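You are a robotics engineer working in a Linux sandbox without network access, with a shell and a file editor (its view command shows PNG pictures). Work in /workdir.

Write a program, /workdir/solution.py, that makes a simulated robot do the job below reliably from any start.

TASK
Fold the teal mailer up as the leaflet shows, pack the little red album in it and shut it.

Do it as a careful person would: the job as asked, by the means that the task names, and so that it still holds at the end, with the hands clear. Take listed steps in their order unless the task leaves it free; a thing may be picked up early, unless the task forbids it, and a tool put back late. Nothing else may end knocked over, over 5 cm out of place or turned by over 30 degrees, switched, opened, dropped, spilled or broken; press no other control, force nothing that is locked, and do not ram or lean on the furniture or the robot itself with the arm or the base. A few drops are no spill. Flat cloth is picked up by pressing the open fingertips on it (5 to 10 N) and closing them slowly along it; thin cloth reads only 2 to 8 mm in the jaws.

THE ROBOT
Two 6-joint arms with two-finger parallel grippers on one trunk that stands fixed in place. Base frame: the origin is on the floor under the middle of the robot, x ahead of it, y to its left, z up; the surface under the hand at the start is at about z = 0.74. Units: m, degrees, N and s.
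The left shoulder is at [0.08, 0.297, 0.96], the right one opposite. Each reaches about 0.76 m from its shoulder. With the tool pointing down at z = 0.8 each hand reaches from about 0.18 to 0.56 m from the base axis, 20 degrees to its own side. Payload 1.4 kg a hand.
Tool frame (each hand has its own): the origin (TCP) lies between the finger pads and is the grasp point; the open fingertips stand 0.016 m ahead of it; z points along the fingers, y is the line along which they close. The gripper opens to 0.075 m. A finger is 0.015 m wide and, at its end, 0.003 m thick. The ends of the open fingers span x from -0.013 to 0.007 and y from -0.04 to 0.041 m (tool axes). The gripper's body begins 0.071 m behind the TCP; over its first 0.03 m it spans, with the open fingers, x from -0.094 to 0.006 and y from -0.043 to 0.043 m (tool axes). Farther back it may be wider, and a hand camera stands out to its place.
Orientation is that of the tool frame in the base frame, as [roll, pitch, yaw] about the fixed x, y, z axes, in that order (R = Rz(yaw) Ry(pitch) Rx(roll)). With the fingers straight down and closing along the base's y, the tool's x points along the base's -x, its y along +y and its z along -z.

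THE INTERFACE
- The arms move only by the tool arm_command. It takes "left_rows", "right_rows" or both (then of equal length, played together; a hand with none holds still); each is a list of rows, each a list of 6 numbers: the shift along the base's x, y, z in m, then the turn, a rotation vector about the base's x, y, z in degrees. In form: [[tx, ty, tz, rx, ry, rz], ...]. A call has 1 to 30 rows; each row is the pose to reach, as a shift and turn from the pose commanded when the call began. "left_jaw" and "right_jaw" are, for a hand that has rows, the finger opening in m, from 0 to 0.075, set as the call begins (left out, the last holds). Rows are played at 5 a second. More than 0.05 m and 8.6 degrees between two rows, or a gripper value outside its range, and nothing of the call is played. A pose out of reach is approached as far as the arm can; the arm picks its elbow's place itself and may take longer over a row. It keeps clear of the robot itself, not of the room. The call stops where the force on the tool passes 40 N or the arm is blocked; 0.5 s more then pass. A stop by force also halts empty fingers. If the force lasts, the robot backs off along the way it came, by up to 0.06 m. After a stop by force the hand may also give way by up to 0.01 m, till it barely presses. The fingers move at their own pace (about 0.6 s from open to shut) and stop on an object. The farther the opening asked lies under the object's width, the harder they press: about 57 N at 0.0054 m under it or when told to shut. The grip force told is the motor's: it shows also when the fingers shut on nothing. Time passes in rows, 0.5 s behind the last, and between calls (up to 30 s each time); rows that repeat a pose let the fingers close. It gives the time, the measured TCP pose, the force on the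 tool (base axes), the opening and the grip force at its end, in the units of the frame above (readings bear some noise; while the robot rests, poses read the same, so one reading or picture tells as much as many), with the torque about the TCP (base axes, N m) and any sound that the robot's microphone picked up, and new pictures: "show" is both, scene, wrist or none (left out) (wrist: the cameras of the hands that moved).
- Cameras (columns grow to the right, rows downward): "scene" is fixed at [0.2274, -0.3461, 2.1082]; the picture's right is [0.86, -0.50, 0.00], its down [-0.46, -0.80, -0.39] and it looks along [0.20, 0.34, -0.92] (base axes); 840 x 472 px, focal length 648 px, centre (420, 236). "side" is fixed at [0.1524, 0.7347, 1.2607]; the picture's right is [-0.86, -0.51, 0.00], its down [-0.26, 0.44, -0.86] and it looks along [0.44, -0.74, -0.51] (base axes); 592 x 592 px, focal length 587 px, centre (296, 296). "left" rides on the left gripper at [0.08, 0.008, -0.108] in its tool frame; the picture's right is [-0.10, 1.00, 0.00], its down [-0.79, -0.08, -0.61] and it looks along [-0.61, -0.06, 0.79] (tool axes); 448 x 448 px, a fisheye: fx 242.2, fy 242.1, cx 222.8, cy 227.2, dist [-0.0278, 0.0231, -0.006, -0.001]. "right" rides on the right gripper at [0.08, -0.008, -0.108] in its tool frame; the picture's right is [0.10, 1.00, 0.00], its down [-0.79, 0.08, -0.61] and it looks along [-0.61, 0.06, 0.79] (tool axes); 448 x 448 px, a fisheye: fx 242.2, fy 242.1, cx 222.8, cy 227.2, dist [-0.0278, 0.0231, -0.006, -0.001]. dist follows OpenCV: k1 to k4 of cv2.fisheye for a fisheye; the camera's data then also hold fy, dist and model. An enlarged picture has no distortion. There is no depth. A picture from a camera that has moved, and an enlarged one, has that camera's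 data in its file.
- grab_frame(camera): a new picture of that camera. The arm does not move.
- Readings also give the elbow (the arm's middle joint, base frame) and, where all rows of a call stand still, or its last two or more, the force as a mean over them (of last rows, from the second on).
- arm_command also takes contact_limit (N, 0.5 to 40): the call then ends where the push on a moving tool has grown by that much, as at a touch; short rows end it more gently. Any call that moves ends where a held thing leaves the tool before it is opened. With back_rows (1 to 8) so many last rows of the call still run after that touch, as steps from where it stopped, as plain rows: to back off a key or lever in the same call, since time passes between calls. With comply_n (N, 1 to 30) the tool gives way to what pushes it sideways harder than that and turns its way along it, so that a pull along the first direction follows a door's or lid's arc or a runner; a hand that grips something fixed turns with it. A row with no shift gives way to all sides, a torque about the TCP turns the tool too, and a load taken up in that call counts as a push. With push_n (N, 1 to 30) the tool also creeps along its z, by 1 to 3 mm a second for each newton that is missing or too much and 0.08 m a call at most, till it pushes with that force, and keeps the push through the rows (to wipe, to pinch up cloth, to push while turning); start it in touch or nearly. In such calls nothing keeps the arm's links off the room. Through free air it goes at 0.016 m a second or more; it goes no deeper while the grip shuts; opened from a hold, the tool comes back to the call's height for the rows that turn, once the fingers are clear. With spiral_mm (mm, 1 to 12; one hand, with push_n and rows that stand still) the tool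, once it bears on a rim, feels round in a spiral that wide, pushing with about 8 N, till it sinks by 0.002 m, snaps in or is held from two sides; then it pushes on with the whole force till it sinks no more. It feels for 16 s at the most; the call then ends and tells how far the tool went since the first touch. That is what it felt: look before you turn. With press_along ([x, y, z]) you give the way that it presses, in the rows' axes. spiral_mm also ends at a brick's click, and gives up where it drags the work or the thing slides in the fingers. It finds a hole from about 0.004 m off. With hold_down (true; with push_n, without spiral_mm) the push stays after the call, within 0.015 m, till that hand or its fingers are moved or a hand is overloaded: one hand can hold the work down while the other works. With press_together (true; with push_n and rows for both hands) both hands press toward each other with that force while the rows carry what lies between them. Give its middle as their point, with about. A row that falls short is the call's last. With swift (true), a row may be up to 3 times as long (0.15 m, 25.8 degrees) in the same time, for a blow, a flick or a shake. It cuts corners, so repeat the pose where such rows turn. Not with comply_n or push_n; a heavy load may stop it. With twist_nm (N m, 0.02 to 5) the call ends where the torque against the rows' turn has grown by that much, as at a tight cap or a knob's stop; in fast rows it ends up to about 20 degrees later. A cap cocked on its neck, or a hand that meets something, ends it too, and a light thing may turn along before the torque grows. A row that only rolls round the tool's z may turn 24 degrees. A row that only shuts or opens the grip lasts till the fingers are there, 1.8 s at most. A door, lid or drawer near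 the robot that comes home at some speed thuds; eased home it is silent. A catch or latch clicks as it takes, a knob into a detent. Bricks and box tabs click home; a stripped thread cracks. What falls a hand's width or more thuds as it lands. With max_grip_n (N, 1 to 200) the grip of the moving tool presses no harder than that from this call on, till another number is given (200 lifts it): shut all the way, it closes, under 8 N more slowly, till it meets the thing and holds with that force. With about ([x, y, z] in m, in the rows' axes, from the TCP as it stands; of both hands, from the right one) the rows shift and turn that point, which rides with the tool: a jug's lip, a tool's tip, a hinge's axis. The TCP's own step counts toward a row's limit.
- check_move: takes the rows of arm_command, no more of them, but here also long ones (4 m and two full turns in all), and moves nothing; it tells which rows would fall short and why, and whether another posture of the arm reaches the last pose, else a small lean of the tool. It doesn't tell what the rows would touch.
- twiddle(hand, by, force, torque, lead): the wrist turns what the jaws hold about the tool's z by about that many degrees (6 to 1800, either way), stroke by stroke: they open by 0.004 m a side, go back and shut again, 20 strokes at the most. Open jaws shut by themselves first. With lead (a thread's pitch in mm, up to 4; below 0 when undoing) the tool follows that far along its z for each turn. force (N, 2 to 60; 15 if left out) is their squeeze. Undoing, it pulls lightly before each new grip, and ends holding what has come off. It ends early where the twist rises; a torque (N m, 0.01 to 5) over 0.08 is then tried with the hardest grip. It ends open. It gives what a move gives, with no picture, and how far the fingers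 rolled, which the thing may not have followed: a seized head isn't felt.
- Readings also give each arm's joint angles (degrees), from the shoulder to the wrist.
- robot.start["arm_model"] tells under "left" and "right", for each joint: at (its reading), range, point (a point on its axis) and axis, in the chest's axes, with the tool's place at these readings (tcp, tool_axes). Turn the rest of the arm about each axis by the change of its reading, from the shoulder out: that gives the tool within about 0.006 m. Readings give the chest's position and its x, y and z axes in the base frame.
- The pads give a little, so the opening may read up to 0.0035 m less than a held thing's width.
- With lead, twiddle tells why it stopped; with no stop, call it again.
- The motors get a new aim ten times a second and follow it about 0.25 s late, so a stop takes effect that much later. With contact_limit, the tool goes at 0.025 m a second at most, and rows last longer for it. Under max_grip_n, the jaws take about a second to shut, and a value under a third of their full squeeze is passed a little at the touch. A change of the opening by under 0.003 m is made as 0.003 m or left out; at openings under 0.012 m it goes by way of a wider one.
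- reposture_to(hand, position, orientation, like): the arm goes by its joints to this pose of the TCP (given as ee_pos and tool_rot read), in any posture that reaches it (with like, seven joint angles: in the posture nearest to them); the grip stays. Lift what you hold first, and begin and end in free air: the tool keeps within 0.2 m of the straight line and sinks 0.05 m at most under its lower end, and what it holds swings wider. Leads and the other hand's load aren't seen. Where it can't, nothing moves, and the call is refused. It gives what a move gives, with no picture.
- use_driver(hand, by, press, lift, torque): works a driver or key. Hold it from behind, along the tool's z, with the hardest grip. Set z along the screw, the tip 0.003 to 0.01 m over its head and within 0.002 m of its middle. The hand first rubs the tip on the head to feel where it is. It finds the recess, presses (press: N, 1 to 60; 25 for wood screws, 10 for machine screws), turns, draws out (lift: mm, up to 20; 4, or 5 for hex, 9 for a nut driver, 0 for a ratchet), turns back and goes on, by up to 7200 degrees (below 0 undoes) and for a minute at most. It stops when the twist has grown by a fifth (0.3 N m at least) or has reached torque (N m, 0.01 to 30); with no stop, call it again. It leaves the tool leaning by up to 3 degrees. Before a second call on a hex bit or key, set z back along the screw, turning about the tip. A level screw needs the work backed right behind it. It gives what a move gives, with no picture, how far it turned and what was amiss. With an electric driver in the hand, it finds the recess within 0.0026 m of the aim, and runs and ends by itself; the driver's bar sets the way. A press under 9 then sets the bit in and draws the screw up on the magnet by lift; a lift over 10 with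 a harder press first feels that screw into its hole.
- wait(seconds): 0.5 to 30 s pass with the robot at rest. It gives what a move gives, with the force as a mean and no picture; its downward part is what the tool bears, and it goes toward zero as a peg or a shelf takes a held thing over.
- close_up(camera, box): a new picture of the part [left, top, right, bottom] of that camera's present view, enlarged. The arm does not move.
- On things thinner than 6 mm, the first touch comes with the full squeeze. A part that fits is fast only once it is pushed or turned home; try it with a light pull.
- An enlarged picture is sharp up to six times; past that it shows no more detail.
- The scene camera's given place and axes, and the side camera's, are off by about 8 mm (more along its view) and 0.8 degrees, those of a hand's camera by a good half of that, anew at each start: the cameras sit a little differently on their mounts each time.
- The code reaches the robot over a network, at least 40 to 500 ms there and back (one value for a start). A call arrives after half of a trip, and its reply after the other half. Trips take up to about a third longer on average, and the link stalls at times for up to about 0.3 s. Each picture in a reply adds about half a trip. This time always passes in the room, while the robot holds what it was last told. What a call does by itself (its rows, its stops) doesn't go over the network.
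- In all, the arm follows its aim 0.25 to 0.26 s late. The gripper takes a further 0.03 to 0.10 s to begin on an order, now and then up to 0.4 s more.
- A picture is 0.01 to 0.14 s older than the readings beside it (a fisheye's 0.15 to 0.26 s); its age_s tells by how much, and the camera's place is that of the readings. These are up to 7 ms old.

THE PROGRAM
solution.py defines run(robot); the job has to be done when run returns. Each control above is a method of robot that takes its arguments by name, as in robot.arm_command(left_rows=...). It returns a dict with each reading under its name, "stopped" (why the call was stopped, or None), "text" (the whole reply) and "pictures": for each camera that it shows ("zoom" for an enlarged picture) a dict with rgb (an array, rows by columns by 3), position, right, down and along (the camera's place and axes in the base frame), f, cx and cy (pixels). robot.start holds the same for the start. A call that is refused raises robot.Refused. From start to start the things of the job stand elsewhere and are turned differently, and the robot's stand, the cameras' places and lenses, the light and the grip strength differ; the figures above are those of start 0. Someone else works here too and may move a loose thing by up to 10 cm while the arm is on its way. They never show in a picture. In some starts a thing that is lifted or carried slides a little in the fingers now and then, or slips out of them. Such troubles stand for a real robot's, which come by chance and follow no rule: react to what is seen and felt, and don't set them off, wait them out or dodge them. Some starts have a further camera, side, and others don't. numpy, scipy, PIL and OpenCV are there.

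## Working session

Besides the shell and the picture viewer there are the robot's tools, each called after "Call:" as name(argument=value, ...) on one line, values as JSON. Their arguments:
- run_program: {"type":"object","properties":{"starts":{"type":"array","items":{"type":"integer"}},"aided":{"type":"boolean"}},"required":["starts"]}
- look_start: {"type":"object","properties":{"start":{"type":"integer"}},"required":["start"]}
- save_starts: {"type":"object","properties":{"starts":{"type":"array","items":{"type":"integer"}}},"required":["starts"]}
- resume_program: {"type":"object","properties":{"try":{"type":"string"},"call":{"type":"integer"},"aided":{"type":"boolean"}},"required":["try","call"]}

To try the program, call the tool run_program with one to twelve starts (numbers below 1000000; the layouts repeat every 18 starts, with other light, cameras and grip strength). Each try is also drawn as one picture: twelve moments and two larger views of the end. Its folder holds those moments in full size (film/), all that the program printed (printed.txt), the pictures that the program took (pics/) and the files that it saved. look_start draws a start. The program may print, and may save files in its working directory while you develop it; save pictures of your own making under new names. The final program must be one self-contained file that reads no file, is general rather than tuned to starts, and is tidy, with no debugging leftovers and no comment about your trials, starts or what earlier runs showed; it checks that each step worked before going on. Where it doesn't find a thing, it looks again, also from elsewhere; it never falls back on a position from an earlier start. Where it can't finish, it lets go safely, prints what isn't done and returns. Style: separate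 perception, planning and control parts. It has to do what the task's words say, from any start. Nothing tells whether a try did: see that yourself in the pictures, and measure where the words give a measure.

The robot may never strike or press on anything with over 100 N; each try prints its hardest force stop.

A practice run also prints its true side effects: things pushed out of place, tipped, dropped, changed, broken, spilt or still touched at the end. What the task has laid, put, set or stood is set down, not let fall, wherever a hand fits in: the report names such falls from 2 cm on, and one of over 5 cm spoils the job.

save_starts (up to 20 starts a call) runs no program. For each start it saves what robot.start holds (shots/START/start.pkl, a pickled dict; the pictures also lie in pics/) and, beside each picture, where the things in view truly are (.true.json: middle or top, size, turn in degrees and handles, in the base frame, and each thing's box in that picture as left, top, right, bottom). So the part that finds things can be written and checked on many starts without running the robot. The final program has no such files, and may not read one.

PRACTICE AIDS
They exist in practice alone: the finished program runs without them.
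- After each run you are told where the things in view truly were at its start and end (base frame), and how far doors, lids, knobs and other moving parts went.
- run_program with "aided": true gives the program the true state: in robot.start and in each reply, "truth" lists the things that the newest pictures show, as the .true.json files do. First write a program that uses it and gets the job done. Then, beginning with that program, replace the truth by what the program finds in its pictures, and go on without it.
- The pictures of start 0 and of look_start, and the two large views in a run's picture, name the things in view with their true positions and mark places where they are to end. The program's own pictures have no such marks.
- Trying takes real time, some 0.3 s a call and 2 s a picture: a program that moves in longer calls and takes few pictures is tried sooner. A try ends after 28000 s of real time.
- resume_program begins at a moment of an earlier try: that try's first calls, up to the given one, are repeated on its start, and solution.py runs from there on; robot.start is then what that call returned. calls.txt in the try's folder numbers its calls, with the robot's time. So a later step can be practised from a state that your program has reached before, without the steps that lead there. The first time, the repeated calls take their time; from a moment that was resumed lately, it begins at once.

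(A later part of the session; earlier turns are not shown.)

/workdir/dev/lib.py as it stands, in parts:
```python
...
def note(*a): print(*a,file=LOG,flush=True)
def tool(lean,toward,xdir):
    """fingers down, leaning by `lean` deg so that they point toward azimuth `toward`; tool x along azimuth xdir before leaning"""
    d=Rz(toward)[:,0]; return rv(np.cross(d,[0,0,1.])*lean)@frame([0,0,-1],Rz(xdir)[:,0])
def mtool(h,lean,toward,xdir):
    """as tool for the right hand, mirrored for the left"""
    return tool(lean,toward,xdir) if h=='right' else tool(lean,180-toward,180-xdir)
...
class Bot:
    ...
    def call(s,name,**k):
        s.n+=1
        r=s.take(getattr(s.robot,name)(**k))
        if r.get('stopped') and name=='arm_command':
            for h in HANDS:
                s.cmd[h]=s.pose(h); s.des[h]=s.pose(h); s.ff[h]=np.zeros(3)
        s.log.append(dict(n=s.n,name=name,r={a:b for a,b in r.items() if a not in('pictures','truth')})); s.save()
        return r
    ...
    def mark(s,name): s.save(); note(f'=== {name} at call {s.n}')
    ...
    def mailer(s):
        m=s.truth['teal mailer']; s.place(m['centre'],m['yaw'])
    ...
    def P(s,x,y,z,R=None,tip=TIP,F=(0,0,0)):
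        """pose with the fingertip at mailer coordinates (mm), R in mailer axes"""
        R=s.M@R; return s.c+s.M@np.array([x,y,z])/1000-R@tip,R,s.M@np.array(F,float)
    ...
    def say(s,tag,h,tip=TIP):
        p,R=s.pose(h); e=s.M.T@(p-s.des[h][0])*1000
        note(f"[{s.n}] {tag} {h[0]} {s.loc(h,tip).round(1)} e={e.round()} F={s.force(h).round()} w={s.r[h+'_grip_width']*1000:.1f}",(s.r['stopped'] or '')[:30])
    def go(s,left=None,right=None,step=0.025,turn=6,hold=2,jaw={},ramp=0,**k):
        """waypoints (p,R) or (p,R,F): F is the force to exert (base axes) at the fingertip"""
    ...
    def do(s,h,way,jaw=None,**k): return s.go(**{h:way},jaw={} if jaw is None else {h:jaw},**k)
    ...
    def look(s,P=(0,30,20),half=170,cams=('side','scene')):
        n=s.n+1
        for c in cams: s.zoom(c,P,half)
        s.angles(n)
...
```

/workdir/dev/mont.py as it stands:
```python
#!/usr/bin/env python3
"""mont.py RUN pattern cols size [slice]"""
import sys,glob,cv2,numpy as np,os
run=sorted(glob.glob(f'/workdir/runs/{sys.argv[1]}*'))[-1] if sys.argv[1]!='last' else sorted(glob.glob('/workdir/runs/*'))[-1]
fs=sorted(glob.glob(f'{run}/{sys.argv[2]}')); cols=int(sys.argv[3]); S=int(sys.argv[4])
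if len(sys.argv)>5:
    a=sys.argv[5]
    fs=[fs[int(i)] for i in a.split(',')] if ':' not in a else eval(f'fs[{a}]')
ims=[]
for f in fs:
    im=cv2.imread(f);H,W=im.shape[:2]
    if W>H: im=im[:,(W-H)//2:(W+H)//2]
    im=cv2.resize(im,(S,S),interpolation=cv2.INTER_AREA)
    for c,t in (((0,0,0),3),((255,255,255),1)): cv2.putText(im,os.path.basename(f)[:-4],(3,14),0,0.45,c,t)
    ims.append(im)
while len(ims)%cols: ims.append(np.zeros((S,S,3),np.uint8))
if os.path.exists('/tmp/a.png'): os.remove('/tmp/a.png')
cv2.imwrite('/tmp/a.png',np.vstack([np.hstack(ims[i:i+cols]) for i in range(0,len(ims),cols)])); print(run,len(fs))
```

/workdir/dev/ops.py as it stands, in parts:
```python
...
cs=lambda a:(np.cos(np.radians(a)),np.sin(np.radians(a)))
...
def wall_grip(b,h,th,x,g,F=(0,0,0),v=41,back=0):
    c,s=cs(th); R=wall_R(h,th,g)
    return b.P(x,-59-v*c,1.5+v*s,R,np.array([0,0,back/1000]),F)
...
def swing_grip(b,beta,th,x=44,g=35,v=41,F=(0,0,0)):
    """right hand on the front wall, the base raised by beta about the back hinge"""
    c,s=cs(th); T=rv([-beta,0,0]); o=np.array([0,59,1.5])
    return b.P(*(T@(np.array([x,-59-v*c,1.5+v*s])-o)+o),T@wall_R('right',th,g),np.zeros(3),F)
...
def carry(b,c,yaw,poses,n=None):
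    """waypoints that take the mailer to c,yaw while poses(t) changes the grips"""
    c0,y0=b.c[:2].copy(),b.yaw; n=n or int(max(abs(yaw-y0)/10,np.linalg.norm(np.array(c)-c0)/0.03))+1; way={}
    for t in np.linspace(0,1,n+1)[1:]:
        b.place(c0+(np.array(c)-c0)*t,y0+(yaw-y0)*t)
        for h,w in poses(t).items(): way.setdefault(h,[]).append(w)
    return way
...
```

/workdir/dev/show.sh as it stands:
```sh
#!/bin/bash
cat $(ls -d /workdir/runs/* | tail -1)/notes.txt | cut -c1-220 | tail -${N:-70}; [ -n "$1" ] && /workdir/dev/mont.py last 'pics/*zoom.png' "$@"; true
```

Call:
resume_program(try="033_start14", call=54, aided=true)

```text
start 14: the program ran to its end; ended at 131 s after 19 calls; force stops 0; side effects: swap box front is still touched; picture: runs/034_start14/film.png
truly, at the start (base frame, m): teal mailer middle [0.43, 0.047, 0.741], turned -79.0 degrees; little red album middle [0.632, -0.148, 0.751], turned -163.0 degrees; teal mailer inside top [0.434, 0.048, 0.743], turned -79.0 degrees; teal mailer left front ear middle [0.326, 0.145, 0.741], turned to -0.0 degrees (shut 90.0, open 0.0); teal mailer front wall middle [0.347, 0.031, 0.741], turned to 0.0 degrees (shut 90.0, open 0.0); teal mailer left outer wall middle [0.408, 0.165, 0.741], turned to -0.0 degrees (shut 90.0, open 0.0); teal mailer left wall top middle [0.402, 0.194, 0.741], turned to 0.0 degrees (shut 90.0, open 0.0); teal mailer left inner wall middle [0.397, 0.223, 0.741], turned to 0.0 degrees (shut 90.0, open 0.0); teal mailer right front ear middle [0.369, -0.083, 0.741], turned to -0.0 degrees (shut 90.0, open 0.0); teal mailer left back ear middle [0.491, 0.177, 0.741], turned to 0.0 degrees (shut 90.0, open 0.0); teal mailer back wall middle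 [0.515, 0.063, 0.741], turned to -0.0 degrees (shut 90.0, open 0.0); teal mailer right outer wall middle [0.453, -0.071, 0.741], turned to -0.0 degrees (shut 90.0, open 0.0); teal mailer right wall top middle [0.458, -0.1, 0.741], turned to 0.0 degrees (shut 90.0, open 0.0); teal mailer right back ear middle [0.535, -0.051, 0.741], turned to 0.0 degrees (shut 90.0, open 0.0); teal mailer right inner wall middle [0.464, -0.129, 0.741], turned to 0.0 degrees (shut 90.0, open 0.0); teal mailer left lid wing middle [0.579, 0.178, 0.741], turned to 0.0 degrees (shut 90.0, open 0.0)
truly, at the end (base frame, m): teal mailer middle [0.346, 0.035, 0.744], turned -75.0 degrees; little red album middle [0.632, -0.148, 0.751], turned -163.0 degrees; teal mailer inside top [0.35, 0.036, 0.745], turned -75.0 degrees; teal mailer front wall middle [0.284, 0.019, 0.771], turned to 76.5 degrees (shut 90.0, open 0.0); teal mailer right front ear middle [0.313, -0.094, 0.77], turned to -4.8 degrees (shut 90.0, open 0.0); teal mailer left lid wing middle [0.414, 0.16, 0.846], turned to 1.5 degrees (shut 90.0, open 0.0); teal mailer right outer wall middle [0.378, -0.08, 0.744], turned to -0.0 degrees (shut 90.0, open 0.0); teal mailer right wall top middle [0.386, -0.109, 0.745], turned to 0.2 degrees (shut 90.0, open 0.0); teal mailer left back ear middle [0.381, 0.165, 0.765], turned to -0.7 degrees (shut 90.0, open 0.0); teal mailer back wall middle [0.412, 0.054, 0.767], turned to 70.2 degrees (shut 90.0, open 0.0); teal mailer right inner wall middle [0.394, -0.137, 0.745], turned to -0.0 degrees (shut 90.0, open 0.0); teal mailer right back ear middle [0.443, -0.058, 0.767], turned to -0.5 degrees (shut 90.0, open 0.0); teal mailer tuck flap middle [0.466, 0.07, 0.921], turned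 to 1.3 degrees (shut 90.0, open 0.0); teal mailer lid middle [0.44, 0.062, 0.846], turned to 1.2 degrees (shut 90.0, open 0.0); teal mailer left front ear middle [0.251, 0.13, 0.768], turned to -4.8 degrees (shut 90.0, open 0.0); teal mailer left inner wall middle [0.299, 0.207, 0.752], turned to 1.2 degrees (shut 90.0, open 0.0)
truly, parts that move: teal mailer left front ear turns from 90 (shut) to 0 (open) degrees: -0 at the start, -17.5 to -0 on the way, -4.8 at the end; teal mailer front wall turns from 90 (shut) to 0 (open) degrees: 0 at the start, 0 to 144.6 on the way, 76.5 at the end; teal mailer left outer wall turns from 90 (shut) to 0 (open) degrees: -0 at the start, -0.2 to 1.5 on the way, 0.5 at the end; teal mailer left wall top turns from 90 (shut) to 0 (open) degrees: 0 at the start, 0 to 15.3 on the way, 15.2 at the end; teal mailer left inner wall turns from 90 (shut) to 0 (open) degrees: 0 at the start, 0 to 1.3 on the way, 1.2 at the end; teal mailer right front ear turns from 90 (shut) to 0 (open) degrees: -0 at the start, -17.5 to -0 on the way, -4.8 at the end; teal mailer left back ear turns from 90 (shut) to 0 (open) degrees: 0 at the start, -0.7 to 0.2 on the way, -0.7 at the end; teal mailer back wall turns from 90 (shut) to 0 (open) degrees: -0 at the start, -0 to 134.5 on the way, 70.2 at the end
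```

```bash
cd /workdir; dev/show.sh 5 270 1:
```

```text
       bw=29 fw=72 lfe=-5 low=2 rfe=-5 [-8.  4.  5.] 0 2
=== turned at call 57
[60] wing l [-90.8 152.3  60.1] e=[-2. -3. -4.] F=[0. 0. 0.] w=2.1 
       bw=35 fw=72 lfe=-5 llw=2 low=2 rfe=-5 [-9.  4.  5.] 0 2
=== wing at call 62
       bw=77 fw=79 low=2 lwt=15 l=7 rfe=-5 [ -9. -18.   5.] 2 3
[66] over l [-96.9  20.1 103.6] e=[-8. -3. -7.] F=[-1.  4.  0.] w=2.1 
[66] over r [ 35.1 -49.6  85.8] e=[  2. -12. -11.] F=[ 0. -5. -1.] w=2.3 
       bw=134 fw=52 lfe=-5 lwt=15 l=3 rfe=-5 [-12.   0.  37.] 4 31
=== back_over at call 68
       bw=70 fw=76 lfe=-5 llw=2 rfe=-5 [-6. -3.  4.] 0 1
=== walls at call 73
/workdir/runs/034_start14 10
```

View /tmp/a.png

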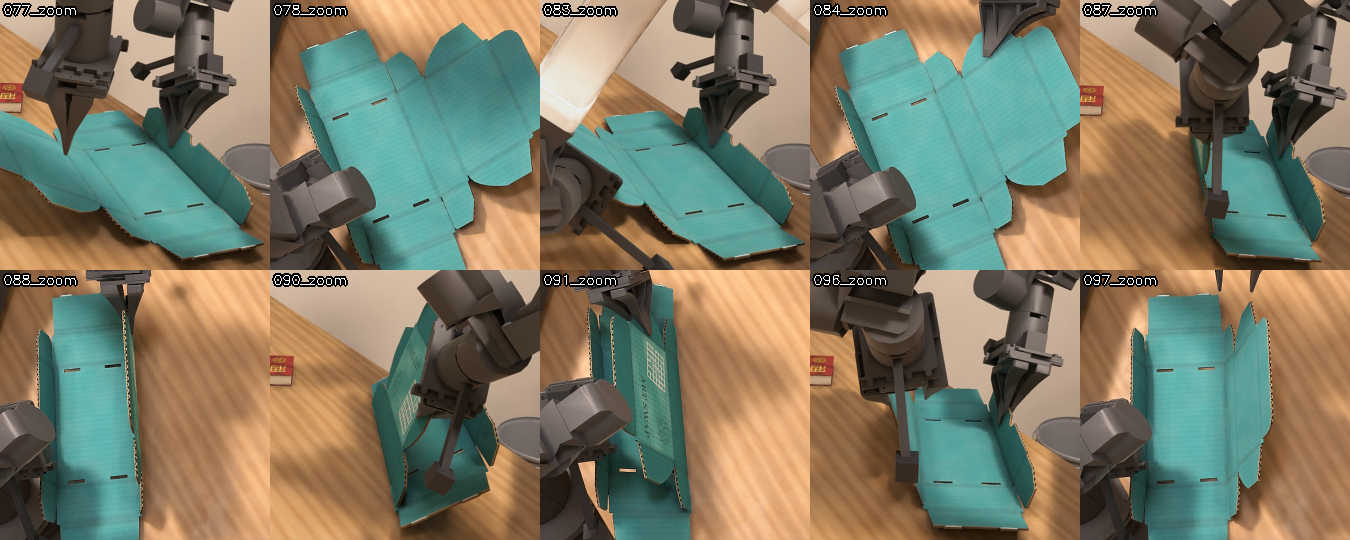

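```bash
cd /workdir; cat > solution.py <<'EOF'
import sys; sys.path.insert(0,'/workdir/dev')
from ops import *
def run(robot):
    b=Bot(robot,('033_start14',52)); h='right'; b.shape=dict(bw=30,fw=145)
    G=lambda t,**k:wall_grip(b,h,t,44,35,v=35,**k); look=lambda:b.look((0,-20,30),150,('side',))
    RL=tool(25,20,-70); L=lambda y,z,F=0:b.P(-60,y+10,z,RL,F=(0,0,-F))
    b.do('left',L(-28,80),jaw=0.0); b.do('left',L(-28,26),step=0.01)
    b.do(h,G(147),jaw=0.012,hold=3); b.do(h,G(143,back=60),step=0.012); look()
    b.do('left',L(-24,14,2),step=0.004); b.say('p','left'); look()
    b.do('left',L(-22,6,5),step=0.004,hold=5); b.say('p','left'); look()
    b.do('left',L(-22,6,12),step=0.004,hold=5); b.say('p','left'); look()
    b.do('left',[L(-28,26),L(-45,42),L(-75,55),L(-85,90)],step=0.008); look(); look()
EOF
dev/dry.py 14
```

```text
call 53: {'r:l': 1, 'r:tf': 2, 'r:rlw': 1}
call 54: table 6 {'r:base': 5, 'r:fw': 2, 'r:l': 2, 'r:rlw': 2, 'r:row': 5}
call 55: {'r:fw': 4, 'r:l': 1, 'r:rlw': 3}
call 56: {'r:l': 1, 'r:rlw': 1}
call 60: {'l:fw': 7}
call 62: {'l:fw': 7}
dry ok 66 calls
```

Call:
resume_program(try="033_start14", call=52, aided=true)

```text
start 14: the program ran to its end; ended at 123 s after 14 calls; force stops 0; side effects: swap box front is still touched; picture: runs/035_start14/film.png
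truly, at the start (base frame, m): teal mailer middle [0.43, 0.047, 0.741], turned -79.0 degrees; little red album middle [0.632, -0.148, 0.751], turned -163.0 degrees; teal mailer inside top [0.434, 0.048, 0.743], turned -79.0 degrees; teal mailer left front ear middle [0.326, 0.145, 0.741], turned to -0.0 degrees (shut 90.0, open 0.0); teal mailer front wall middle [0.347, 0.031, 0.741], turned to 0.0 degrees (shut 90.0, open 0.0); teal mailer left outer wall middle [0.408, 0.165, 0.741], turned to -0.0 degrees (shut 90.0, open 0.0); teal mailer left wall top middle [0.402, 0.194, 0.741], turned to 0.0 degrees (shut 90.0, open 0.0); teal mailer left inner wall middle [0.397, 0.223, 0.741], turned to 0.0 degrees (shut 90.0, open 0.0); teal mailer right front ear middle [0.369, -0.083, 0.741], turned to -0.0 degrees (shut 90.0, open 0.0); teal mailer left back ear middle [0.491, 0.177, 0.741], turned to 0.0 degrees (shut 90.0, open 0.0); teal mailer back wall middle [0.515, 0.063, 0.741], turned to -0.0 degrees (shut 90.0, open 0.0); teal mailer right outer wall middle [0.453, -0.071, 0.741], turned to -0.0 degrees (shut 90.0, open 0.0); teal mailer right wall top middle [0.458, -0.1, 0.741], turned to 0.0 degrees (shut 90.0, open 0.0); teal mailer right back ear middle [0.535, -0.051, 0.741], turned to 0.0 degrees (shut 90.0, open 0.0); teal mailer right inner wall middle [0.464, -0.129, 0.741], turned to 0.0 degrees (shut 90.0, open 0.0); teal mailer left lid wing middle [0.579, 0.178, 0.741], turned to 0.0 degrees (shut 90.0, open 0.0)
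truly, at the end (base frame, m): teal mailer middle [0.379, 0.053, 0.741], turned -101.0 degrees; little red album middle [0.632, -0.148, 0.751], turned -163.0 degrees; teal mailer inside top [0.383, 0.053, 0.743], turned -101.0 degrees; teal mailer right front ear middle [0.311, -0.051, 0.765], turned to -12.6 degrees (shut 90.0, open 0.0); teal mailer right outer wall middle [0.356, -0.065, 0.742], turned to 0.0 degrees (shut 90.0, open 0.0); teal mailer right wall top middle [0.351, -0.094, 0.742], turned to 0.2 degrees (shut 90.0, open 0.0); teal mailer front wall middle [0.337, 0.061, 0.762], turned to 129.0 degrees (shut 90.0, open 0.0); teal mailer right back ear middle [0.437, -0.076, 0.754], turned to 0.7 degrees (shut 90.0, open 0.0); teal mailer right inner wall middle [0.345, -0.123, 0.742], turned to -0.0 degrees (shut 90.0, open 0.0); teal mailer left front ear middle [0.354, 0.175, 0.765], turned to -12.6 degrees (shut 90.0, open 0.0); teal mailer back wall middle [0.46, 0.038, 0.754], turned to 28.4 degrees (shut 90.0, open 0.0); teal mailer left outer wall middle [0.402, 0.171, 0.742], turned to 0.2 degrees (shut 90.0, open 0.0); teal mailer right lid wing middle [0.515, -0.076, 0.794], turned to 1.3 degrees (shut 90.0, open 0.0); teal mailer left wall top middle [0.407, 0.2, 0.743], turned to 14.9 degrees (shut 90.0, open 0.0); teal mailer left inner wall middle [0.413, 0.228, 0.751], turned to 1.0 degrees (shut 90.0, open 0.0); teal mailer lid middle [0.533, 0.024, 0.793], turned to -1.1 degrees (shut 90.0, open 0.0)
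truly, parts that move: teal mailer left front ear turns from 90 (shut) to 0 (open) degrees: -0 at the start, -30.5 to -0 on the way, -12.6 at the end; teal mailer front wall turns from 90 (shut) to 0 (open) degrees: 0 at the start, 0 to 149.5 on the way, 129 at the end; teal mailer left outer wall turns from 90 (shut) to 0 (open) degrees: -0 at the start, -0.2 to 1.1 on the way, 0.2 at the end; teal mailer left wall top turns from 90 (shut) to 0 (open) degrees: 0 at the start, 0 to 15.3 on the way, 14.9 at the end; teal mailer left inner wall turns from 90 (shut) to 0 (open) degrees: 0 at the start, 0 to 1.3 on the way, 1 at the end; teal mailer right front ear turns from 90 (shut) to 0 (open) degrees: -0 at the start, -30.5 to -0 on the way, -12.6 at the end; teal mailer left back ear turns from 90 (shut) to 0 (open) degrees: 0 at the start, 0 to 0.2 on the way, 0.1 at the end; teal mailer back wall turns from 90 (shut) to 0 (open) degrees: -0 at the start, -0 to 35.4 on the way, 28.4 at the end
```

```bash
cd /workdir; dev/show.sh 6 230 1:
```

```text
       bw=27 fw=137 lfe=-9 lwt=15 rfe=-9 [-8. 13.  1.] -1 0
[58] p l [-60.2 -19.   20.9] e=[-0. -5.  7.] F=[-3. -5. 11.] w=0.0 
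       bw=28 fw=143 lfe=-14 lwt=15 rfe=-14 [-8. 15.  1.] -1 0
[60] p l [-60.3 -17.9  18.6] e=[-1. -5. 13.] F=[-4. -4. 17.] w=0.0 
       bw=28 fw=147 lfe=-24 lwt=15 rfe=-24 [-7. 16.  1.] -1 0
[62] p l [-60.3 -17.5  16.6] e=[-1. -5. 11.] F=[-4. -5. 23.] w=0.0 
       bw=28 fw=150 lfe=-30 lwt=15 rfe=-30 [-7. 16.  1.] -1 0
       bw=28 fw=129 lfe=-13 lwt=15 rfe=-13 [-6. 18.  1.] -1 0
       bw=28 fw=129 lfe=-13 lwt=15 rfe=-13 [-6. 18.  1.] -1 0
/workdir/runs/035_start14 6
```

View /tmp/a.png

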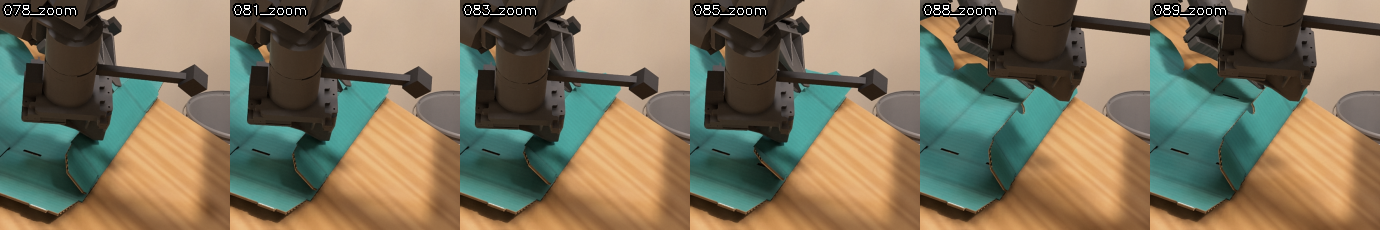

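```bash
cd /workdir; cat >> dev/ops.py <<'EOF'
def ear(b,h,s,th,end=128,rho=38,v=25):
    """push an ear over; s=-1 front, +1 back"""
    k=SIDE[h]; c,sn=cs(th); R=mtool(h,50,180,0)
    def P(a,F=0,up=0,r=rho):
        u,n=r*cs(a)[0],r*cs(a)[1]; t=np.array([-k*cs(a)[1],-s*cs(a)[0],0])
        return b.P(k*(90+u),s*(59+v*c-n*sn),1.5+v*sn+n*c+up,R,F=F*t)
    b.do(h,[P(-25,0,45,75),P(-25,0,5,65),P(-25,0,0,45)],jaw=0.0,hold=0,turn=8)
    b.do(h,[P(a,max(0,a)/end*1.5) for a in np.linspace(0,end,8)],step=0.012,hold=6); b.say('ear',h); b.look((k*90,0,30),110,('side',) if k<0 else ('scene',))
    b.do(h,[P(100),P(65),P(50,0,10,60)],step=0.015,hold=0)
def roll_R(h,lam,back=15): return rv([back,0,0])@mtool(h,lam,180,-90)
def roll(b,h,Y=-15):
    k=SIDE[h]; look=lambda:b.look((k*100,0,45),100,('side','scene'))
    def P(d,z,lam,W=0,F=(0,0)):
        R=roll_R(h,lam); lead=-np.sign(k*R[0,1])
        return b.P(k*d,Y,z,R,np.array([-0.002,lead*W/2000,0.016]),(k*F[0],0,F[1]))
    b.do(h,[P(225,40,50),P(222,6,50)],jaw=0.0,turn=8,hold=0)
    b.do(h,[P(190,7,50)]+[P(93+85*cs(a)[0],1.5+85*cs(a)[1],50) for a in (15,35,55,75,88)],step=0.012); look()
    b.do(h,P(92,82,45,30),jaw=0.030,ramp=2); b.do(h,P(90,84,45,52),jaw=0.052,ramp=2); look(); b.mark('flap raised')
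    b.do(h,[P(64,79,42,52,(-1,-1)),P(52,56,25,52,(-1,-2))],step=0.008); b.say('over',h); look()
    b.do(h,P(55,38,15,45,(0,-2)),jaw=0.045,step=0.008); b.say('down',h); look()
    b.do(h,P(64,26,5,33,(0,-1)),jaw=0.033,step=0.008); b.say('down',h); look(); b.mark('straddle')
    b.do(h,P(78,22,0,20),jaw=0.02,ramp=3); look()
    b.do(h,P(85,20,0,10),jaw=0.0,ramp=3,hold=5); b.say('squeeze',h); look(); b.mark('squeeze')
    b.do(h,P(75,20,0,30),jaw=0.03,hold=3); look()
EOF
cat > solution.py <<'EOF'
import sys; sys.path.insert(0,'/workdir/dev')
from ops import *
def run(robot):
    b=Bot(robot,('034_start14',73)); b.shape=dict(bw=70,fw=90)
    b.do('left',b.P(-220,30,140,tool(50,0,180)),hold=0,jaw=0.0)
    b.go(**carry(b,(0.37,0.03),-85,lambda t:dict(right=swing_grip(b,0,80+16*t,v=35,F=(0,0,-5*t))))); b.look((0,0,30),150); b.mailer()
    ear(b,'left',-1,90); ear(b,'left',1,74); b.look((-90,0,30),110); b.mark('ears')
    roll(b,'left')
EOF
dev/dry.py 14
```

```text
call 74: {'r:fw': 3}
call 75: {'r:fw': 1}
call 78: {'r:fw': 2}
call 79: {'r:fw': 2}
call 81: {'r:fw': 2}
call 82: {'r:fw': 2, 'l:llw': 3}
call 83: {'r:fw': 2}
call 85: {'r:fw': 2}
call 88: {'r:fw': 2}
call 89: {'r:fw': 2}
call 92: {'r:fw': 2}
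call 93: {'r:fw': 2}
call 96: {'r:fw': 2}
call 99: {'r:fw': 2}
call 102: {'r:fw': 2}
call 105: {'r:fw': 2}
call 108: {'r:fw': 2}
call 111: {'r:fw': 2}
dry ok 113 calls
```

Call:
resume_program(try="034_start14", call=73, aided=true)

```text
start 14: the program ran to its end; ended at 180 s after 40 calls; force stops 0; side effects: swap box front is still touched; swap box left front ear is still touched; picture: runs/036_start14/film.png
truly, at the start (base frame, m): teal mailer middle [0.43, 0.047, 0.741], turned -79.0 degrees; little red album middle [0.632, -0.148, 0.751], turned -163.0 degrees; teal mailer inside top [0.434, 0.048, 0.743], turned -79.0 degrees; teal mailer left front ear middle [0.326, 0.145, 0.741], turned to -0.0 degrees (shut 90.0, open 0.0); teal mailer front wall middle [0.347, 0.031, 0.741], turned to 0.0 degrees (shut 90.0, open 0.0); teal mailer left outer wall middle [0.408, 0.165, 0.741], turned to -0.0 degrees (shut 90.0, open 0.0); teal mailer left wall top middle [0.402, 0.194, 0.741], turned to 0.0 degrees (shut 90.0, open 0.0); teal mailer left inner wall middle [0.397, 0.223, 0.741], turned to 0.0 degrees (shut 90.0, open 0.0); teal mailer right front ear middle [0.369, -0.083, 0.741], turned to -0.0 degrees (shut 90.0, open 0.0); teal mailer left back ear middle [0.491, 0.177, 0.741], turned to 0.0 degrees (shut 90.0, open 0.0); teal mailer back wall middle [0.515, 0.063, 0.741], turned to -0.0 degrees (shut 90.0, open 0.0); teal mailer right outer wall middle [0.453, -0.071, 0.741], turned to -0.0 degrees (shut 90.0, open 0.0); teal mailer right wall top middle [0.458, -0.1, 0.741], turned to 0.0 degrees (shut 90.0, open 0.0); teal mailer right back ear middle [0.535, -0.051, 0.741], turned to 0.0 degrees (shut 90.0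, open 0.0); teal mailer right inner wall middle [0.464, -0.129, 0.741], turned to 0.0 degrees (shut 90.0, open 0.0); teal mailer left lid wing middle [0.579, 0.178, 0.741], turned to 0.0 degrees (shut 90.0, open 0.0)
truly, at the end (base frame, m): teal mailer middle [0.38, 0.033, 0.741], turned -87.0 degrees; little red album middle [0.632, -0.148, 0.751], turned -163.0 degrees; teal mailer inside top [0.384, 0.033, 0.743], turned -87.0 degrees; teal mailer left front ear middle [0.32, 0.145, 0.766], turned to 8.0 degrees (shut 90.0, open 0.0); teal mailer front wall middle [0.322, 0.03, 0.768], turned to 93.1 degrees (shut 90.0, open 0.0); teal mailer left outer wall middle [0.373, 0.153, 0.742], turned to 0.8 degrees (shut 90.0, open 0.0); teal mailer right front ear middle [0.326, -0.086, 0.767], turned to -4.8 degrees (shut 90.0, open 0.0); teal mailer left wall top middle [0.372, 0.182, 0.743], turned to 19.2 degrees (shut 90.0, open 0.0); teal mailer left inner wall middle [0.37, 0.21, 0.753], turned to -0.8 degrees (shut 90.0, open 0.0); teal mailer right outer wall middle [0.386, -0.087, 0.742], turned to 0.0 degrees (shut 90.0, open 0.0); teal mailer left back ear middle [0.443, 0.152, 0.764], turned to -0.7 degrees (shut 90.0, open 0.0); teal mailer right wall top middle [0.388, -0.117, 0.742], turned to 0.2 degrees (shut 90.0, open 0.0); teal mailer back wall middle [0.45, 0.037, 0.766], turned to 65.1 degrees (shut 90.0, open 0.0); teal mailer right back ear middle [0.456, -0.079, 0.764], turned to -0.5 degrees (shut 90.0, open 0.0); teal mailer right inner wall middle [0.39, -0.146, 0.742], turned to -0.0 degrees (shut 90.0, open 0.0); teal mailer left lid wing middle [0.479, 0.14, 0.843], turned to 1.4 degrees (shut 90.0, open 0.0)
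truly, parts that move: teal mailer left front ear turns from 90 (shut) to 0 (open) degrees: -0 at the start, -4.9 to 43.7 on the way, 8 at the end; teal mailer front wall turns from 90 (shut) to 0 (open) degrees: 0 at the start, 0 to 93.2 on the way, 93.1 at the end; teal mailer left outer wall turns from 90 (shut) to 0 (open) degrees: -0 at the start, -0 to 1.5 on the way, 0.8 at the end; teal mailer left wall top turns from 90 (shut) to 0 (open) degrees: 0 at the start, 0 to 19.2 on the way, 19.2 at the end; teal mailer left inner wall turns from 90 (shut) to 0 (open) degrees: 0 at the start, -0.8 to 1.2 on the way, -0.8 at the end; teal mailer right front ear turns from 90 (shut) to 0 (open) degrees: -0 at the start, -4.9 to -0 on the way, -4.8 at the end; teal mailer left back ear turns from 90 (shut) to 0 (open) degrees: 0 at the start, -0.7 to 0.2 on the way, -0.7 at the end; teal mailer back wall turns from 90 (shut) to 0 (open) degrees: -0 at the start, -0 to 134.5 on the way, 65.1 at the end
```

```bash
cd /workdir; dev/show.sh 8 200 3:
```

```text
       bw=68 fw=92 lfe=-5 lwt=15 rfe=-5 [-12.   1.   1.] 2 0
[79] ear l [-83.9 -47.7  16.1] e=[-17. -18. -10.] F=[-7.  2. -0.] w=0.0 
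       bw=66 fw=93 lfe=44 lwt=15 rfe=-5 [10.  6.  1.] -3 0
[83] ear l [-62.1  43.7  37. ] e=[4. 7. 3.] F=[-1. -2.  1.] w=0.0 
       bw=65 fw=93 lfe=24 lwt=15 rfe=-5 [10.  9.  1.] -4 0
       bw=65 fw=93 lfe=24 lwt=15 rfe=-5 [10.  9.  1.] -4 0
=== ears at call 87
       bw=65 fw=93 lfe=24 lwt=19 rfe=-5 [11. 10.  1.] -4 0
       bw=65 fw=93 lfe=24 lwt=19 rfe=-5 [11. 10.  1.] -4 0
=== flap raised at call 95
[96] over l [-74.8 -14.2  41.2] e=[ 1. -2. -5.] F=[-1. -2.  0.] w=52.0 
       bw=65 fw=93 lfe=19 lwt=19 rfe=-5 [11.  9.  1.] -4 0
[99] down l [-78.3 -13.9  27.2] e=[-1. -0. -6.] F=[-1. -1.  0.] w=45.1 
       bw=65 fw=93 lfe=12 lwt=19 rfe=-5 [11.  9.  1.] -4 0
[102] down l [-79.7 -13.2  23.3] e=[ 1.  2. -2.] F=[-1. -1.  1.] w=32.9 
       bw=65 fw=93 lfe=14 lwt=19 rfe=-5 [11.  9.  1.] -4 0
=== straddle at call 104
       bw=65 fw=93 lfe=17 lwt=19 rfe=-5 [11.  9.  1.] -4 0
[108] squeeze l [-89.6 -15.1  19.2] e=[ 0.  0. -1.] F=[ 1. -0.  2.] w=0.0 
       bw=65 fw=93 lfe=16 lwt=19 rfe=-5 [11.  9.  1.] -4 0
=== squeeze at call 110
       bw=65 fw=93 lfe=8 lwt=19 rfe=-5 [10.  9.  1.] -4 0
/workdir/runs/036_start14 20
```

View /tmp/a.png

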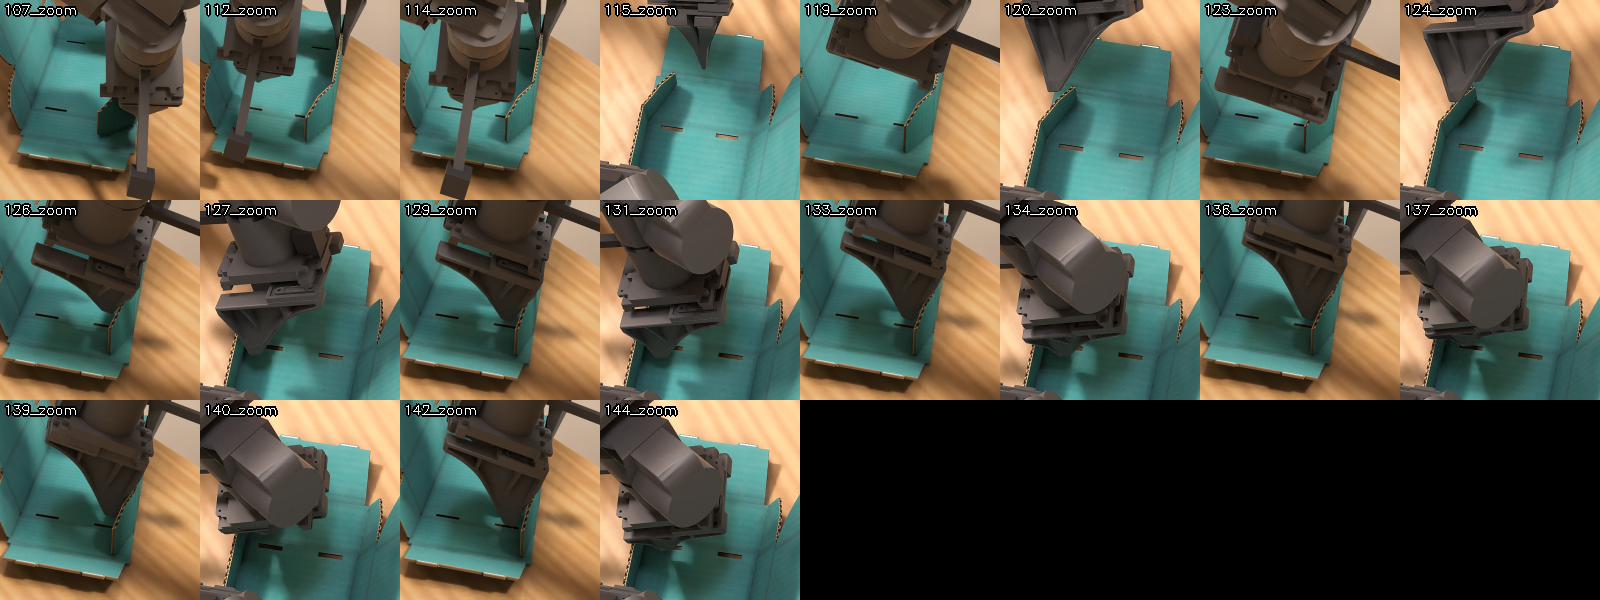

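```bash
cd /workdir; python3 - <<'EOF'
s=open('dev/ops.py').read()
i=s.index("def roll(b,h")
s=s[:i]+'''def turned(b,h,pt,vec,F=(0,0,0),base=None):
    p,R=base or b.des[h]; o=b.c+b.M@np.array(pt)/1000; T=rv(b.M@np.array(vec,float)); return o+T@(p-o),T@R,b.M@np.array(F,float)
def ang(b,k): return b.truth[k]['now']
def sync(b): b.look((0,0,30),200,('scene',)); b.mailer()
def set_wall(b,h,th,F=4):
    b.do(h,turned(b,h,(0,-59,1.5),(ang(b,'front wall')-th,0,0),(0,0,-F))); sync(b)
def roll(b,h,Y=-15):
    k=SIDE[h]; o=OTHER[h]; look=lambda:b.look((k*100,0,45),100,('side','scene'))
    def P(d,z,lam,W=0,F=(0,0)):
        R=roll_R(h,lam); lead=-np.sign(k*R[0,1])
        return b.P(k*d,Y,z,R,np.array([-0.002,lead*W/2000,0.016]),(k*F[0],0,F[1]))
    flat=b.des[o]
    b.go(**{h:[P(228,45,50),P(228,10,50)],o:turned(b,o,(-k*93,0,0),(0,-k*9,0))},jaw={h:0.0},turn=8,hold=0)
    b.do(h,P(172,14,50),step=0.012,hold=0)
    b.go(**{h:[P(93+85*cs(a)[0],1.5+85*cs(a)[1],50) for a in (20,35)],o:(*flat,np.array([0,0,-4.]))},step=0.012); sync(b); set_wall(b,o,88)
    b.do(h,[P(93+85*cs(a)[0],1.5+85*cs(a)[1],50) for a in (55,75,88)],step=0.012); look(); b.mailer()
    b.do(h,P(92,82,45,30),jaw=0.030,ramp=2); b.do(h,P(90,84,45,52),jaw=0.052,ramp=2); look(); b.mark('flap raised')
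    b.do(h,[P(64,79,42,52,(-1,-1)),P(52,56,25,52,(-1,-2))],step=0.008); b.say('over',h); look()
    b.do(h,P(55,38,15,45,(0,-2)),jaw=0.045,step=0.008); b.say('down',h); look()
    b.do(h,P(64,26,5,33,(0,-1)),jaw=0.033,step=0.008); b.say('down',h); look(); b.mark('straddle')
    b.do(h,P(78,22,0,20),jaw=0.02,ramp=3); look()
    b.do(h,P(85,20,0,10),jaw=0.0,ramp=3,hold=5); b.say('squeeze',h); look(); b.mark('squeeze')
    b.do(h,P(75,20,0,30),jaw=0.03,hold=3); look()
'''
open('dev/ops.py','w').write(s)
EOF
cat > solution.py <<'EOF'
import sys; sys.path.insert(0,'/workdir/dev')
from ops import *
def run(robot):
    b=Bot(robot,('034_start14',73)); b.shape=dict(bw=70,fw=80)
    b.do('left',b.P(-220,30,140,tool(50,0,180)),hold=0,jaw=0.0)
    b.go(**carry(b,(0.37,0.03),-85,lambda t:dict(right=swing_grip(b,0,78,v=35,F=(0,0,-5*t))))); sync(b)
    ear(b,'left',-1,ang(b,'front wall')); sync(b); ear(b,'left',1,ang(b,'back wall')); sync(b); b.mark('ears')
    roll(b,'left')
EOF
dev/dry.py 14 | grep -v "{'r:fw': .}"
```

```text
call 82: {'r:fw': 2, 'l:llw': 3}
call 83: {'l:llw': 6, 'r:fw': 2}
dry ok 117 calls
```

Call:
resume_program(try="034_start14", call=73, aided=true)

```text
start 14: the program ran to its end; ended at 189 s after 44 calls; force stops 0; side effects: swap box front is still touched; swap box left side is still touched; swap box left inner is still touched; picture: runs/037_start14/film.png
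truly, at the start (base frame, m): teal mailer middle [0.43, 0.047, 0.741], turned -79.0 degrees; little red album middle [0.632, -0.148, 0.751], turned -163.0 degrees; teal mailer inside top [0.434, 0.048, 0.743], turned -79.0 degrees; teal mailer left front ear middle [0.326, 0.145, 0.741], turned to -0.0 degrees (shut 90.0, open 0.0); teal mailer front wall middle [0.347, 0.031, 0.741], turned to 0.0 degrees (shut 90.0, open 0.0); teal mailer left outer wall middle [0.408, 0.165, 0.741], turned to -0.0 degrees (shut 90.0, open 0.0); teal mailer left wall top middle [0.402, 0.194, 0.741], turned to 0.0 degrees (shut 90.0, open 0.0); teal mailer left inner wall middle [0.397, 0.223, 0.741], turned to 0.0 degrees (shut 90.0, open 0.0); teal mailer right front ear middle [0.369, -0.083, 0.741], turned to -0.0 degrees (shut 90.0, open 0.0); teal mailer left back ear middle [0.491, 0.177, 0.741], turned to 0.0 degrees (shut 90.0, open 0.0); teal mailer back wall middle [0.515, 0.063, 0.741], turned to -0.0 degrees (shut 90.0, open 0.0); teal mailer right outer wall middle [0.453, -0.071, 0.741], turned to -0.0 degrees (shut 90.0, open 0.0); teal mailer right wall top middle [0.458, -0.1, 0.741], turned to 0.0 degrees (shut 90.0, open 0.0); teal mailer right back ear middle [0.535, -0.051, 0.741], turned to 0.0 degrees (shut 90.0, open 0.0); teal mailer right inner wall middle [0.464, -0.129, 0.741], turned to 0.0 degrees (shut 90.0, open 0.0); teal mailer left lid wing middle [0.579, 0.178, 0.741], turned to 0.0 degrees (shut 90.0, open 0.0)
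truly, at the end (base frame, m): teal mailer middle [0.371, 0.036, 0.741], turned -85.0 degrees; little red album middle [0.632, -0.148, 0.751], turned -163.0 degrees; teal mailer inside top [0.375, 0.036, 0.743], turned -85.0 degrees; teal mailer left inner wall middle [0.365, 0.104, 0.791], turned to 106.0 degrees (shut 90.0, open 0.0); teal mailer left wall top middle [0.363, 0.128, 0.798], turned to 6.4 degrees (shut 90.0, open 0.0); teal mailer left front ear middle [0.329, 0.123, 0.768], turned to 90.0 degrees (shut 90.0, open 0.0); teal mailer left outer wall middle [0.363, 0.129, 0.768], turned to 90.5 degrees (shut 90.0, open 0.0); teal mailer front wall middle [0.311, 0.031, 0.768], turned to 86.3 degrees (shut 90.0, open 0.0); teal mailer right front ear middle [0.319, -0.085, 0.767], turned to -4.8 degrees (shut 90.0, open 0.0); teal mailer left back ear middle [0.409, 0.13, 0.775], turned to 90.3 degrees (shut 90.0, open 0.0); teal mailer right outer wall middle [0.382, -0.083, 0.742], turned to 0.9 degrees (shut 90.0, open 0.0); teal mailer right wall top middle [0.384, -0.113, 0.742], turned to 1.3 degrees (shut 90.0, open 0.0); teal mailer back wall middle [0.441, 0.042, 0.766], turned to 65.9 degrees (shut 90.0, open 0.0); teal mailer left lid wing middle [0.466, 0.146, 0.844], turned to 1.4 degrees (shut 90.0, open 0.0); teal mailer right inner wall middle [0.387, -0.142, 0.744], turned to 1.3 degrees (shut 90.0, open 0.0); teal mailer right back ear middle [0.45, -0.073, 0.764], turned to -0.4 degrees (shut 90.0, open 0.0)
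truly, parts that move: teal mailer left front ear turns from 90 (shut) to 0 (open) degrees: -0 at the start, -4.8 to 149.4 on the way, 90 at the end; teal mailer front wall turns from 90 (shut) to 0 (open) degrees: 0 at the start, 0 to 86.3 on the way, 86.3 at the end; teal mailer left outer wall turns from 90 (shut) to 0 (open) degrees: -0 at the start, -0 to 91.3 on the way, 90.5 at the end; teal mailer left wall top turns from 90 (shut) to 0 (open) degrees: 0 at the start, 0 to 33.6 on the way, 6.4 at the end; teal mailer left inner wall turns from 90 (shut) to 0 (open) degrees: 0 at the start, 0 to 106.9 on the way, 106 at the end; teal mailer right front ear turns from 90 (shut) to 0 (open) degrees: -0 at the start, -4.8 to -0 on the way, -4.8 at the end; teal mailer left back ear turns from 90 (shut) to 0 (open) degrees: 0 at the start, -2.1 to 124.8 on the way, 90.3 at the end; teal mailer back wall turns from 90 (shut) to 0 (open) degrees: -0 at the start, -0 to 70.2 on the way, 65.9 at the end
```

```bash
cd /workdir; dev/show.sh 8 200 2:
```

```text
       bw=69 fw=78 lfe=-5 llw=2 lwt=15 rfe=-5 [ -7. -16.   1.] 2 0
[78] ear l [-68.8 -42.6  28.2] e=[-2. -7. -4.] F=[-1.  2.  1.] w=0.0 
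       bw=68 fw=78 lfe=149 lwt=15 rfe=-5 [1. 3. 1.] -1 0
       bw=68 fw=78 lfe=81 lwt=15 rfe=-5 [1. 3. 1.] -1 0
[83] ear l [-64.   43.6  36.8] e=[2. 3. 1.] F=[-1. -3.  2.] w=0.0 
       bw=63 fw=78 lbe=125 lfe=81 lwt=15 rfe=-5 [1. 2. 1.] -1 0
       bw=63 fw=78 lbe=67 lfe=81 lwt=15 rfe=-5 [1. 2. 1.] -1 0
=== ears at call 86
       bw=63 fw=77 lbe=67 lfe=81 liw=7 low=22 lwt=26 rfe=-5 [1. 7. 2.] 0 0
       bw=63 fw=86 lbe=67 lfe=81 liw=7 low=24 lwt=26 rfe=-5 [-4.  5.  1.] 0 0
       bw=62 fw=86 lbe=80 lfe=87 liw=6 low=73 lwt=26 rfe=-5 [ 1. -0.  1.] 0 0
       bw=62 fw=86 lbe=86 lfe=89 liw=5 low=83 lwt=23 rfe=-5 [0. 0. 1.] 0 0
=== flap raised at call 99
[100] over l [-72.8 -13.1  45.2] e=[ 3. -1. -1.] F=[-2. -3.  4.] w=52.0 
       bw=63 fw=86 lbe=97 lfe=92 liw=58 low=91 lwt=34 rfe=-5 [0. 0. 1.] 0 0
[103] down l [-74.3 -12.7  41.8] e=[2. 1. 9.] F=[-6. -3. 14.] w=45.3 
       bw=63 fw=86 lbe=93 lfe=103 liw=87 low=91 lwt=18 rfe=-5 [0. 1. 1.] 0 0
[106] down l [-75.8 -13.2  44.4] e=[ 4.  2. 19.] F=[-9. -5. 19.] w=39.1 
       bw=63 fw=86 lbe=92 lfe=112 liw=101 low=91 lwt=8 rfe=-5 [1. 1. 1.] 0 0
=== straddle at call 108
       bw=63 fw=86 lbe=91 lfe=107 liw=104 low=91 lwt=6 rfe=-5 [1. 1. 1.] 0 0
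[112] squeeze l [-77.1 -13.3  45.2] e=[12.  2. 25.] F=[-5. -3. 25.] w=38.0 
       bw=64 fw=86 lbe=90 lfe=95 liw=105 low=91 lwt=5 rfe=-5 [1. 1. 1.] 0 0
=== squeeze at call 114
       bw=66 fw=86 lbe=90 lfe=90 liw=106 low=90 lwt=6 rfe=-5 [1. 1. 1.] 0 0
/workdir/runs/037_start14 22
```

View /tmp/a.png

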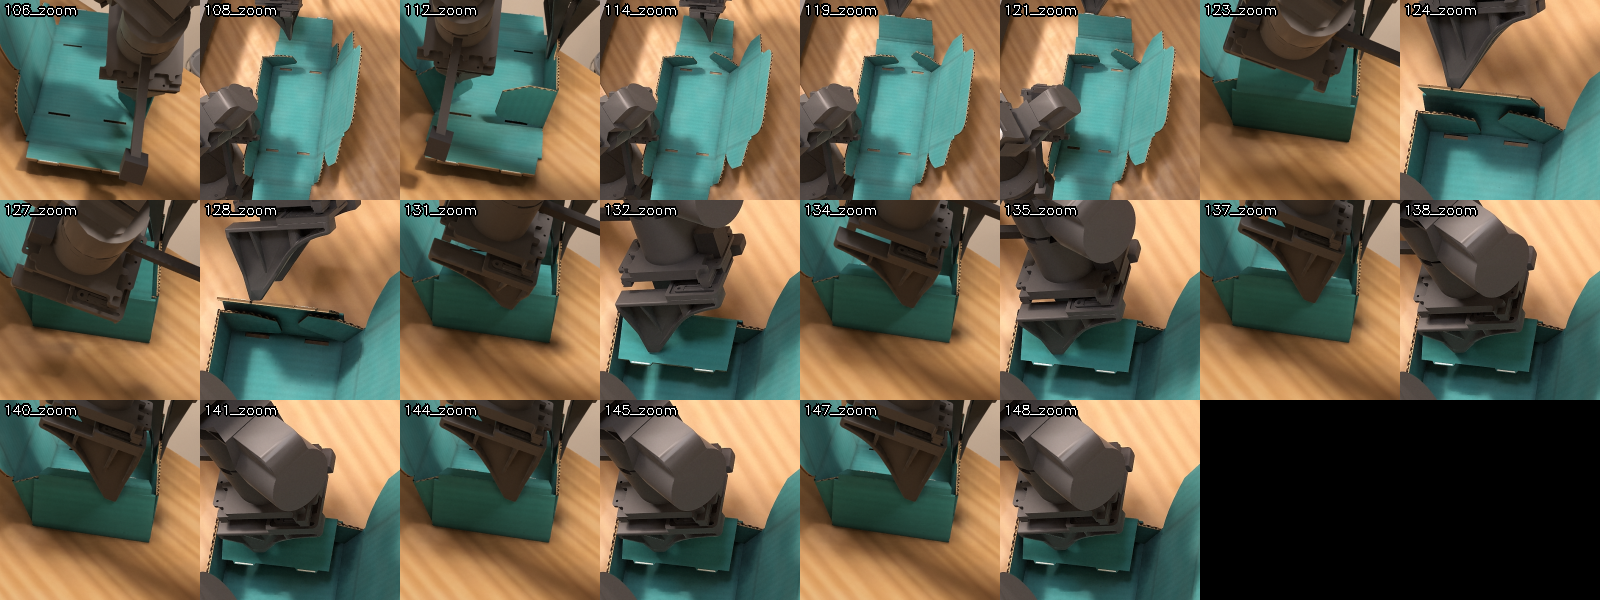

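```bash
cd /workdir; cat > solution.py <<'EOF'
import sys; sys.path.insert(0,'/workdir/dev')
from ops import *
def run(robot):
    b=Bot(robot,('033_start14',52)); h='right'; b.shape=dict(bw=30,fw=145)
    G=lambda t,F=(0,0,-2):wall_grip(b,h,t,44,35,F,v=35); look=lambda:b.look((0,-20,30),150,('side',))
    def rest(tag):
        b.do(h,[G(t,(0,0,0)) for t in (130,110,95)]); b.do(h,G(95,(0,0,0)),jaw=0.04,hold=4); note(tag); look(); b.call('wait',seconds=10); look()
        b.do(h,G(88,(0,0,0)),jaw=0.0,hold=4)
    def over(): b.do(h,[G(t) for t in (110,130,152)],hold=2); look()
    rest('plain')
    over(); b.call('wait',seconds=30); b.call('wait',seconds=30); look(); rest('held 60')
    for i in range(4): b.do(h,[G(t) for t in (110,130,152,130,110,80,55,80)],hold=0,turn=8)
    over(); rest('cycled')
EOF
dev/dry.py 14 | tail -1
```

```text
dry ok 81 calls
```

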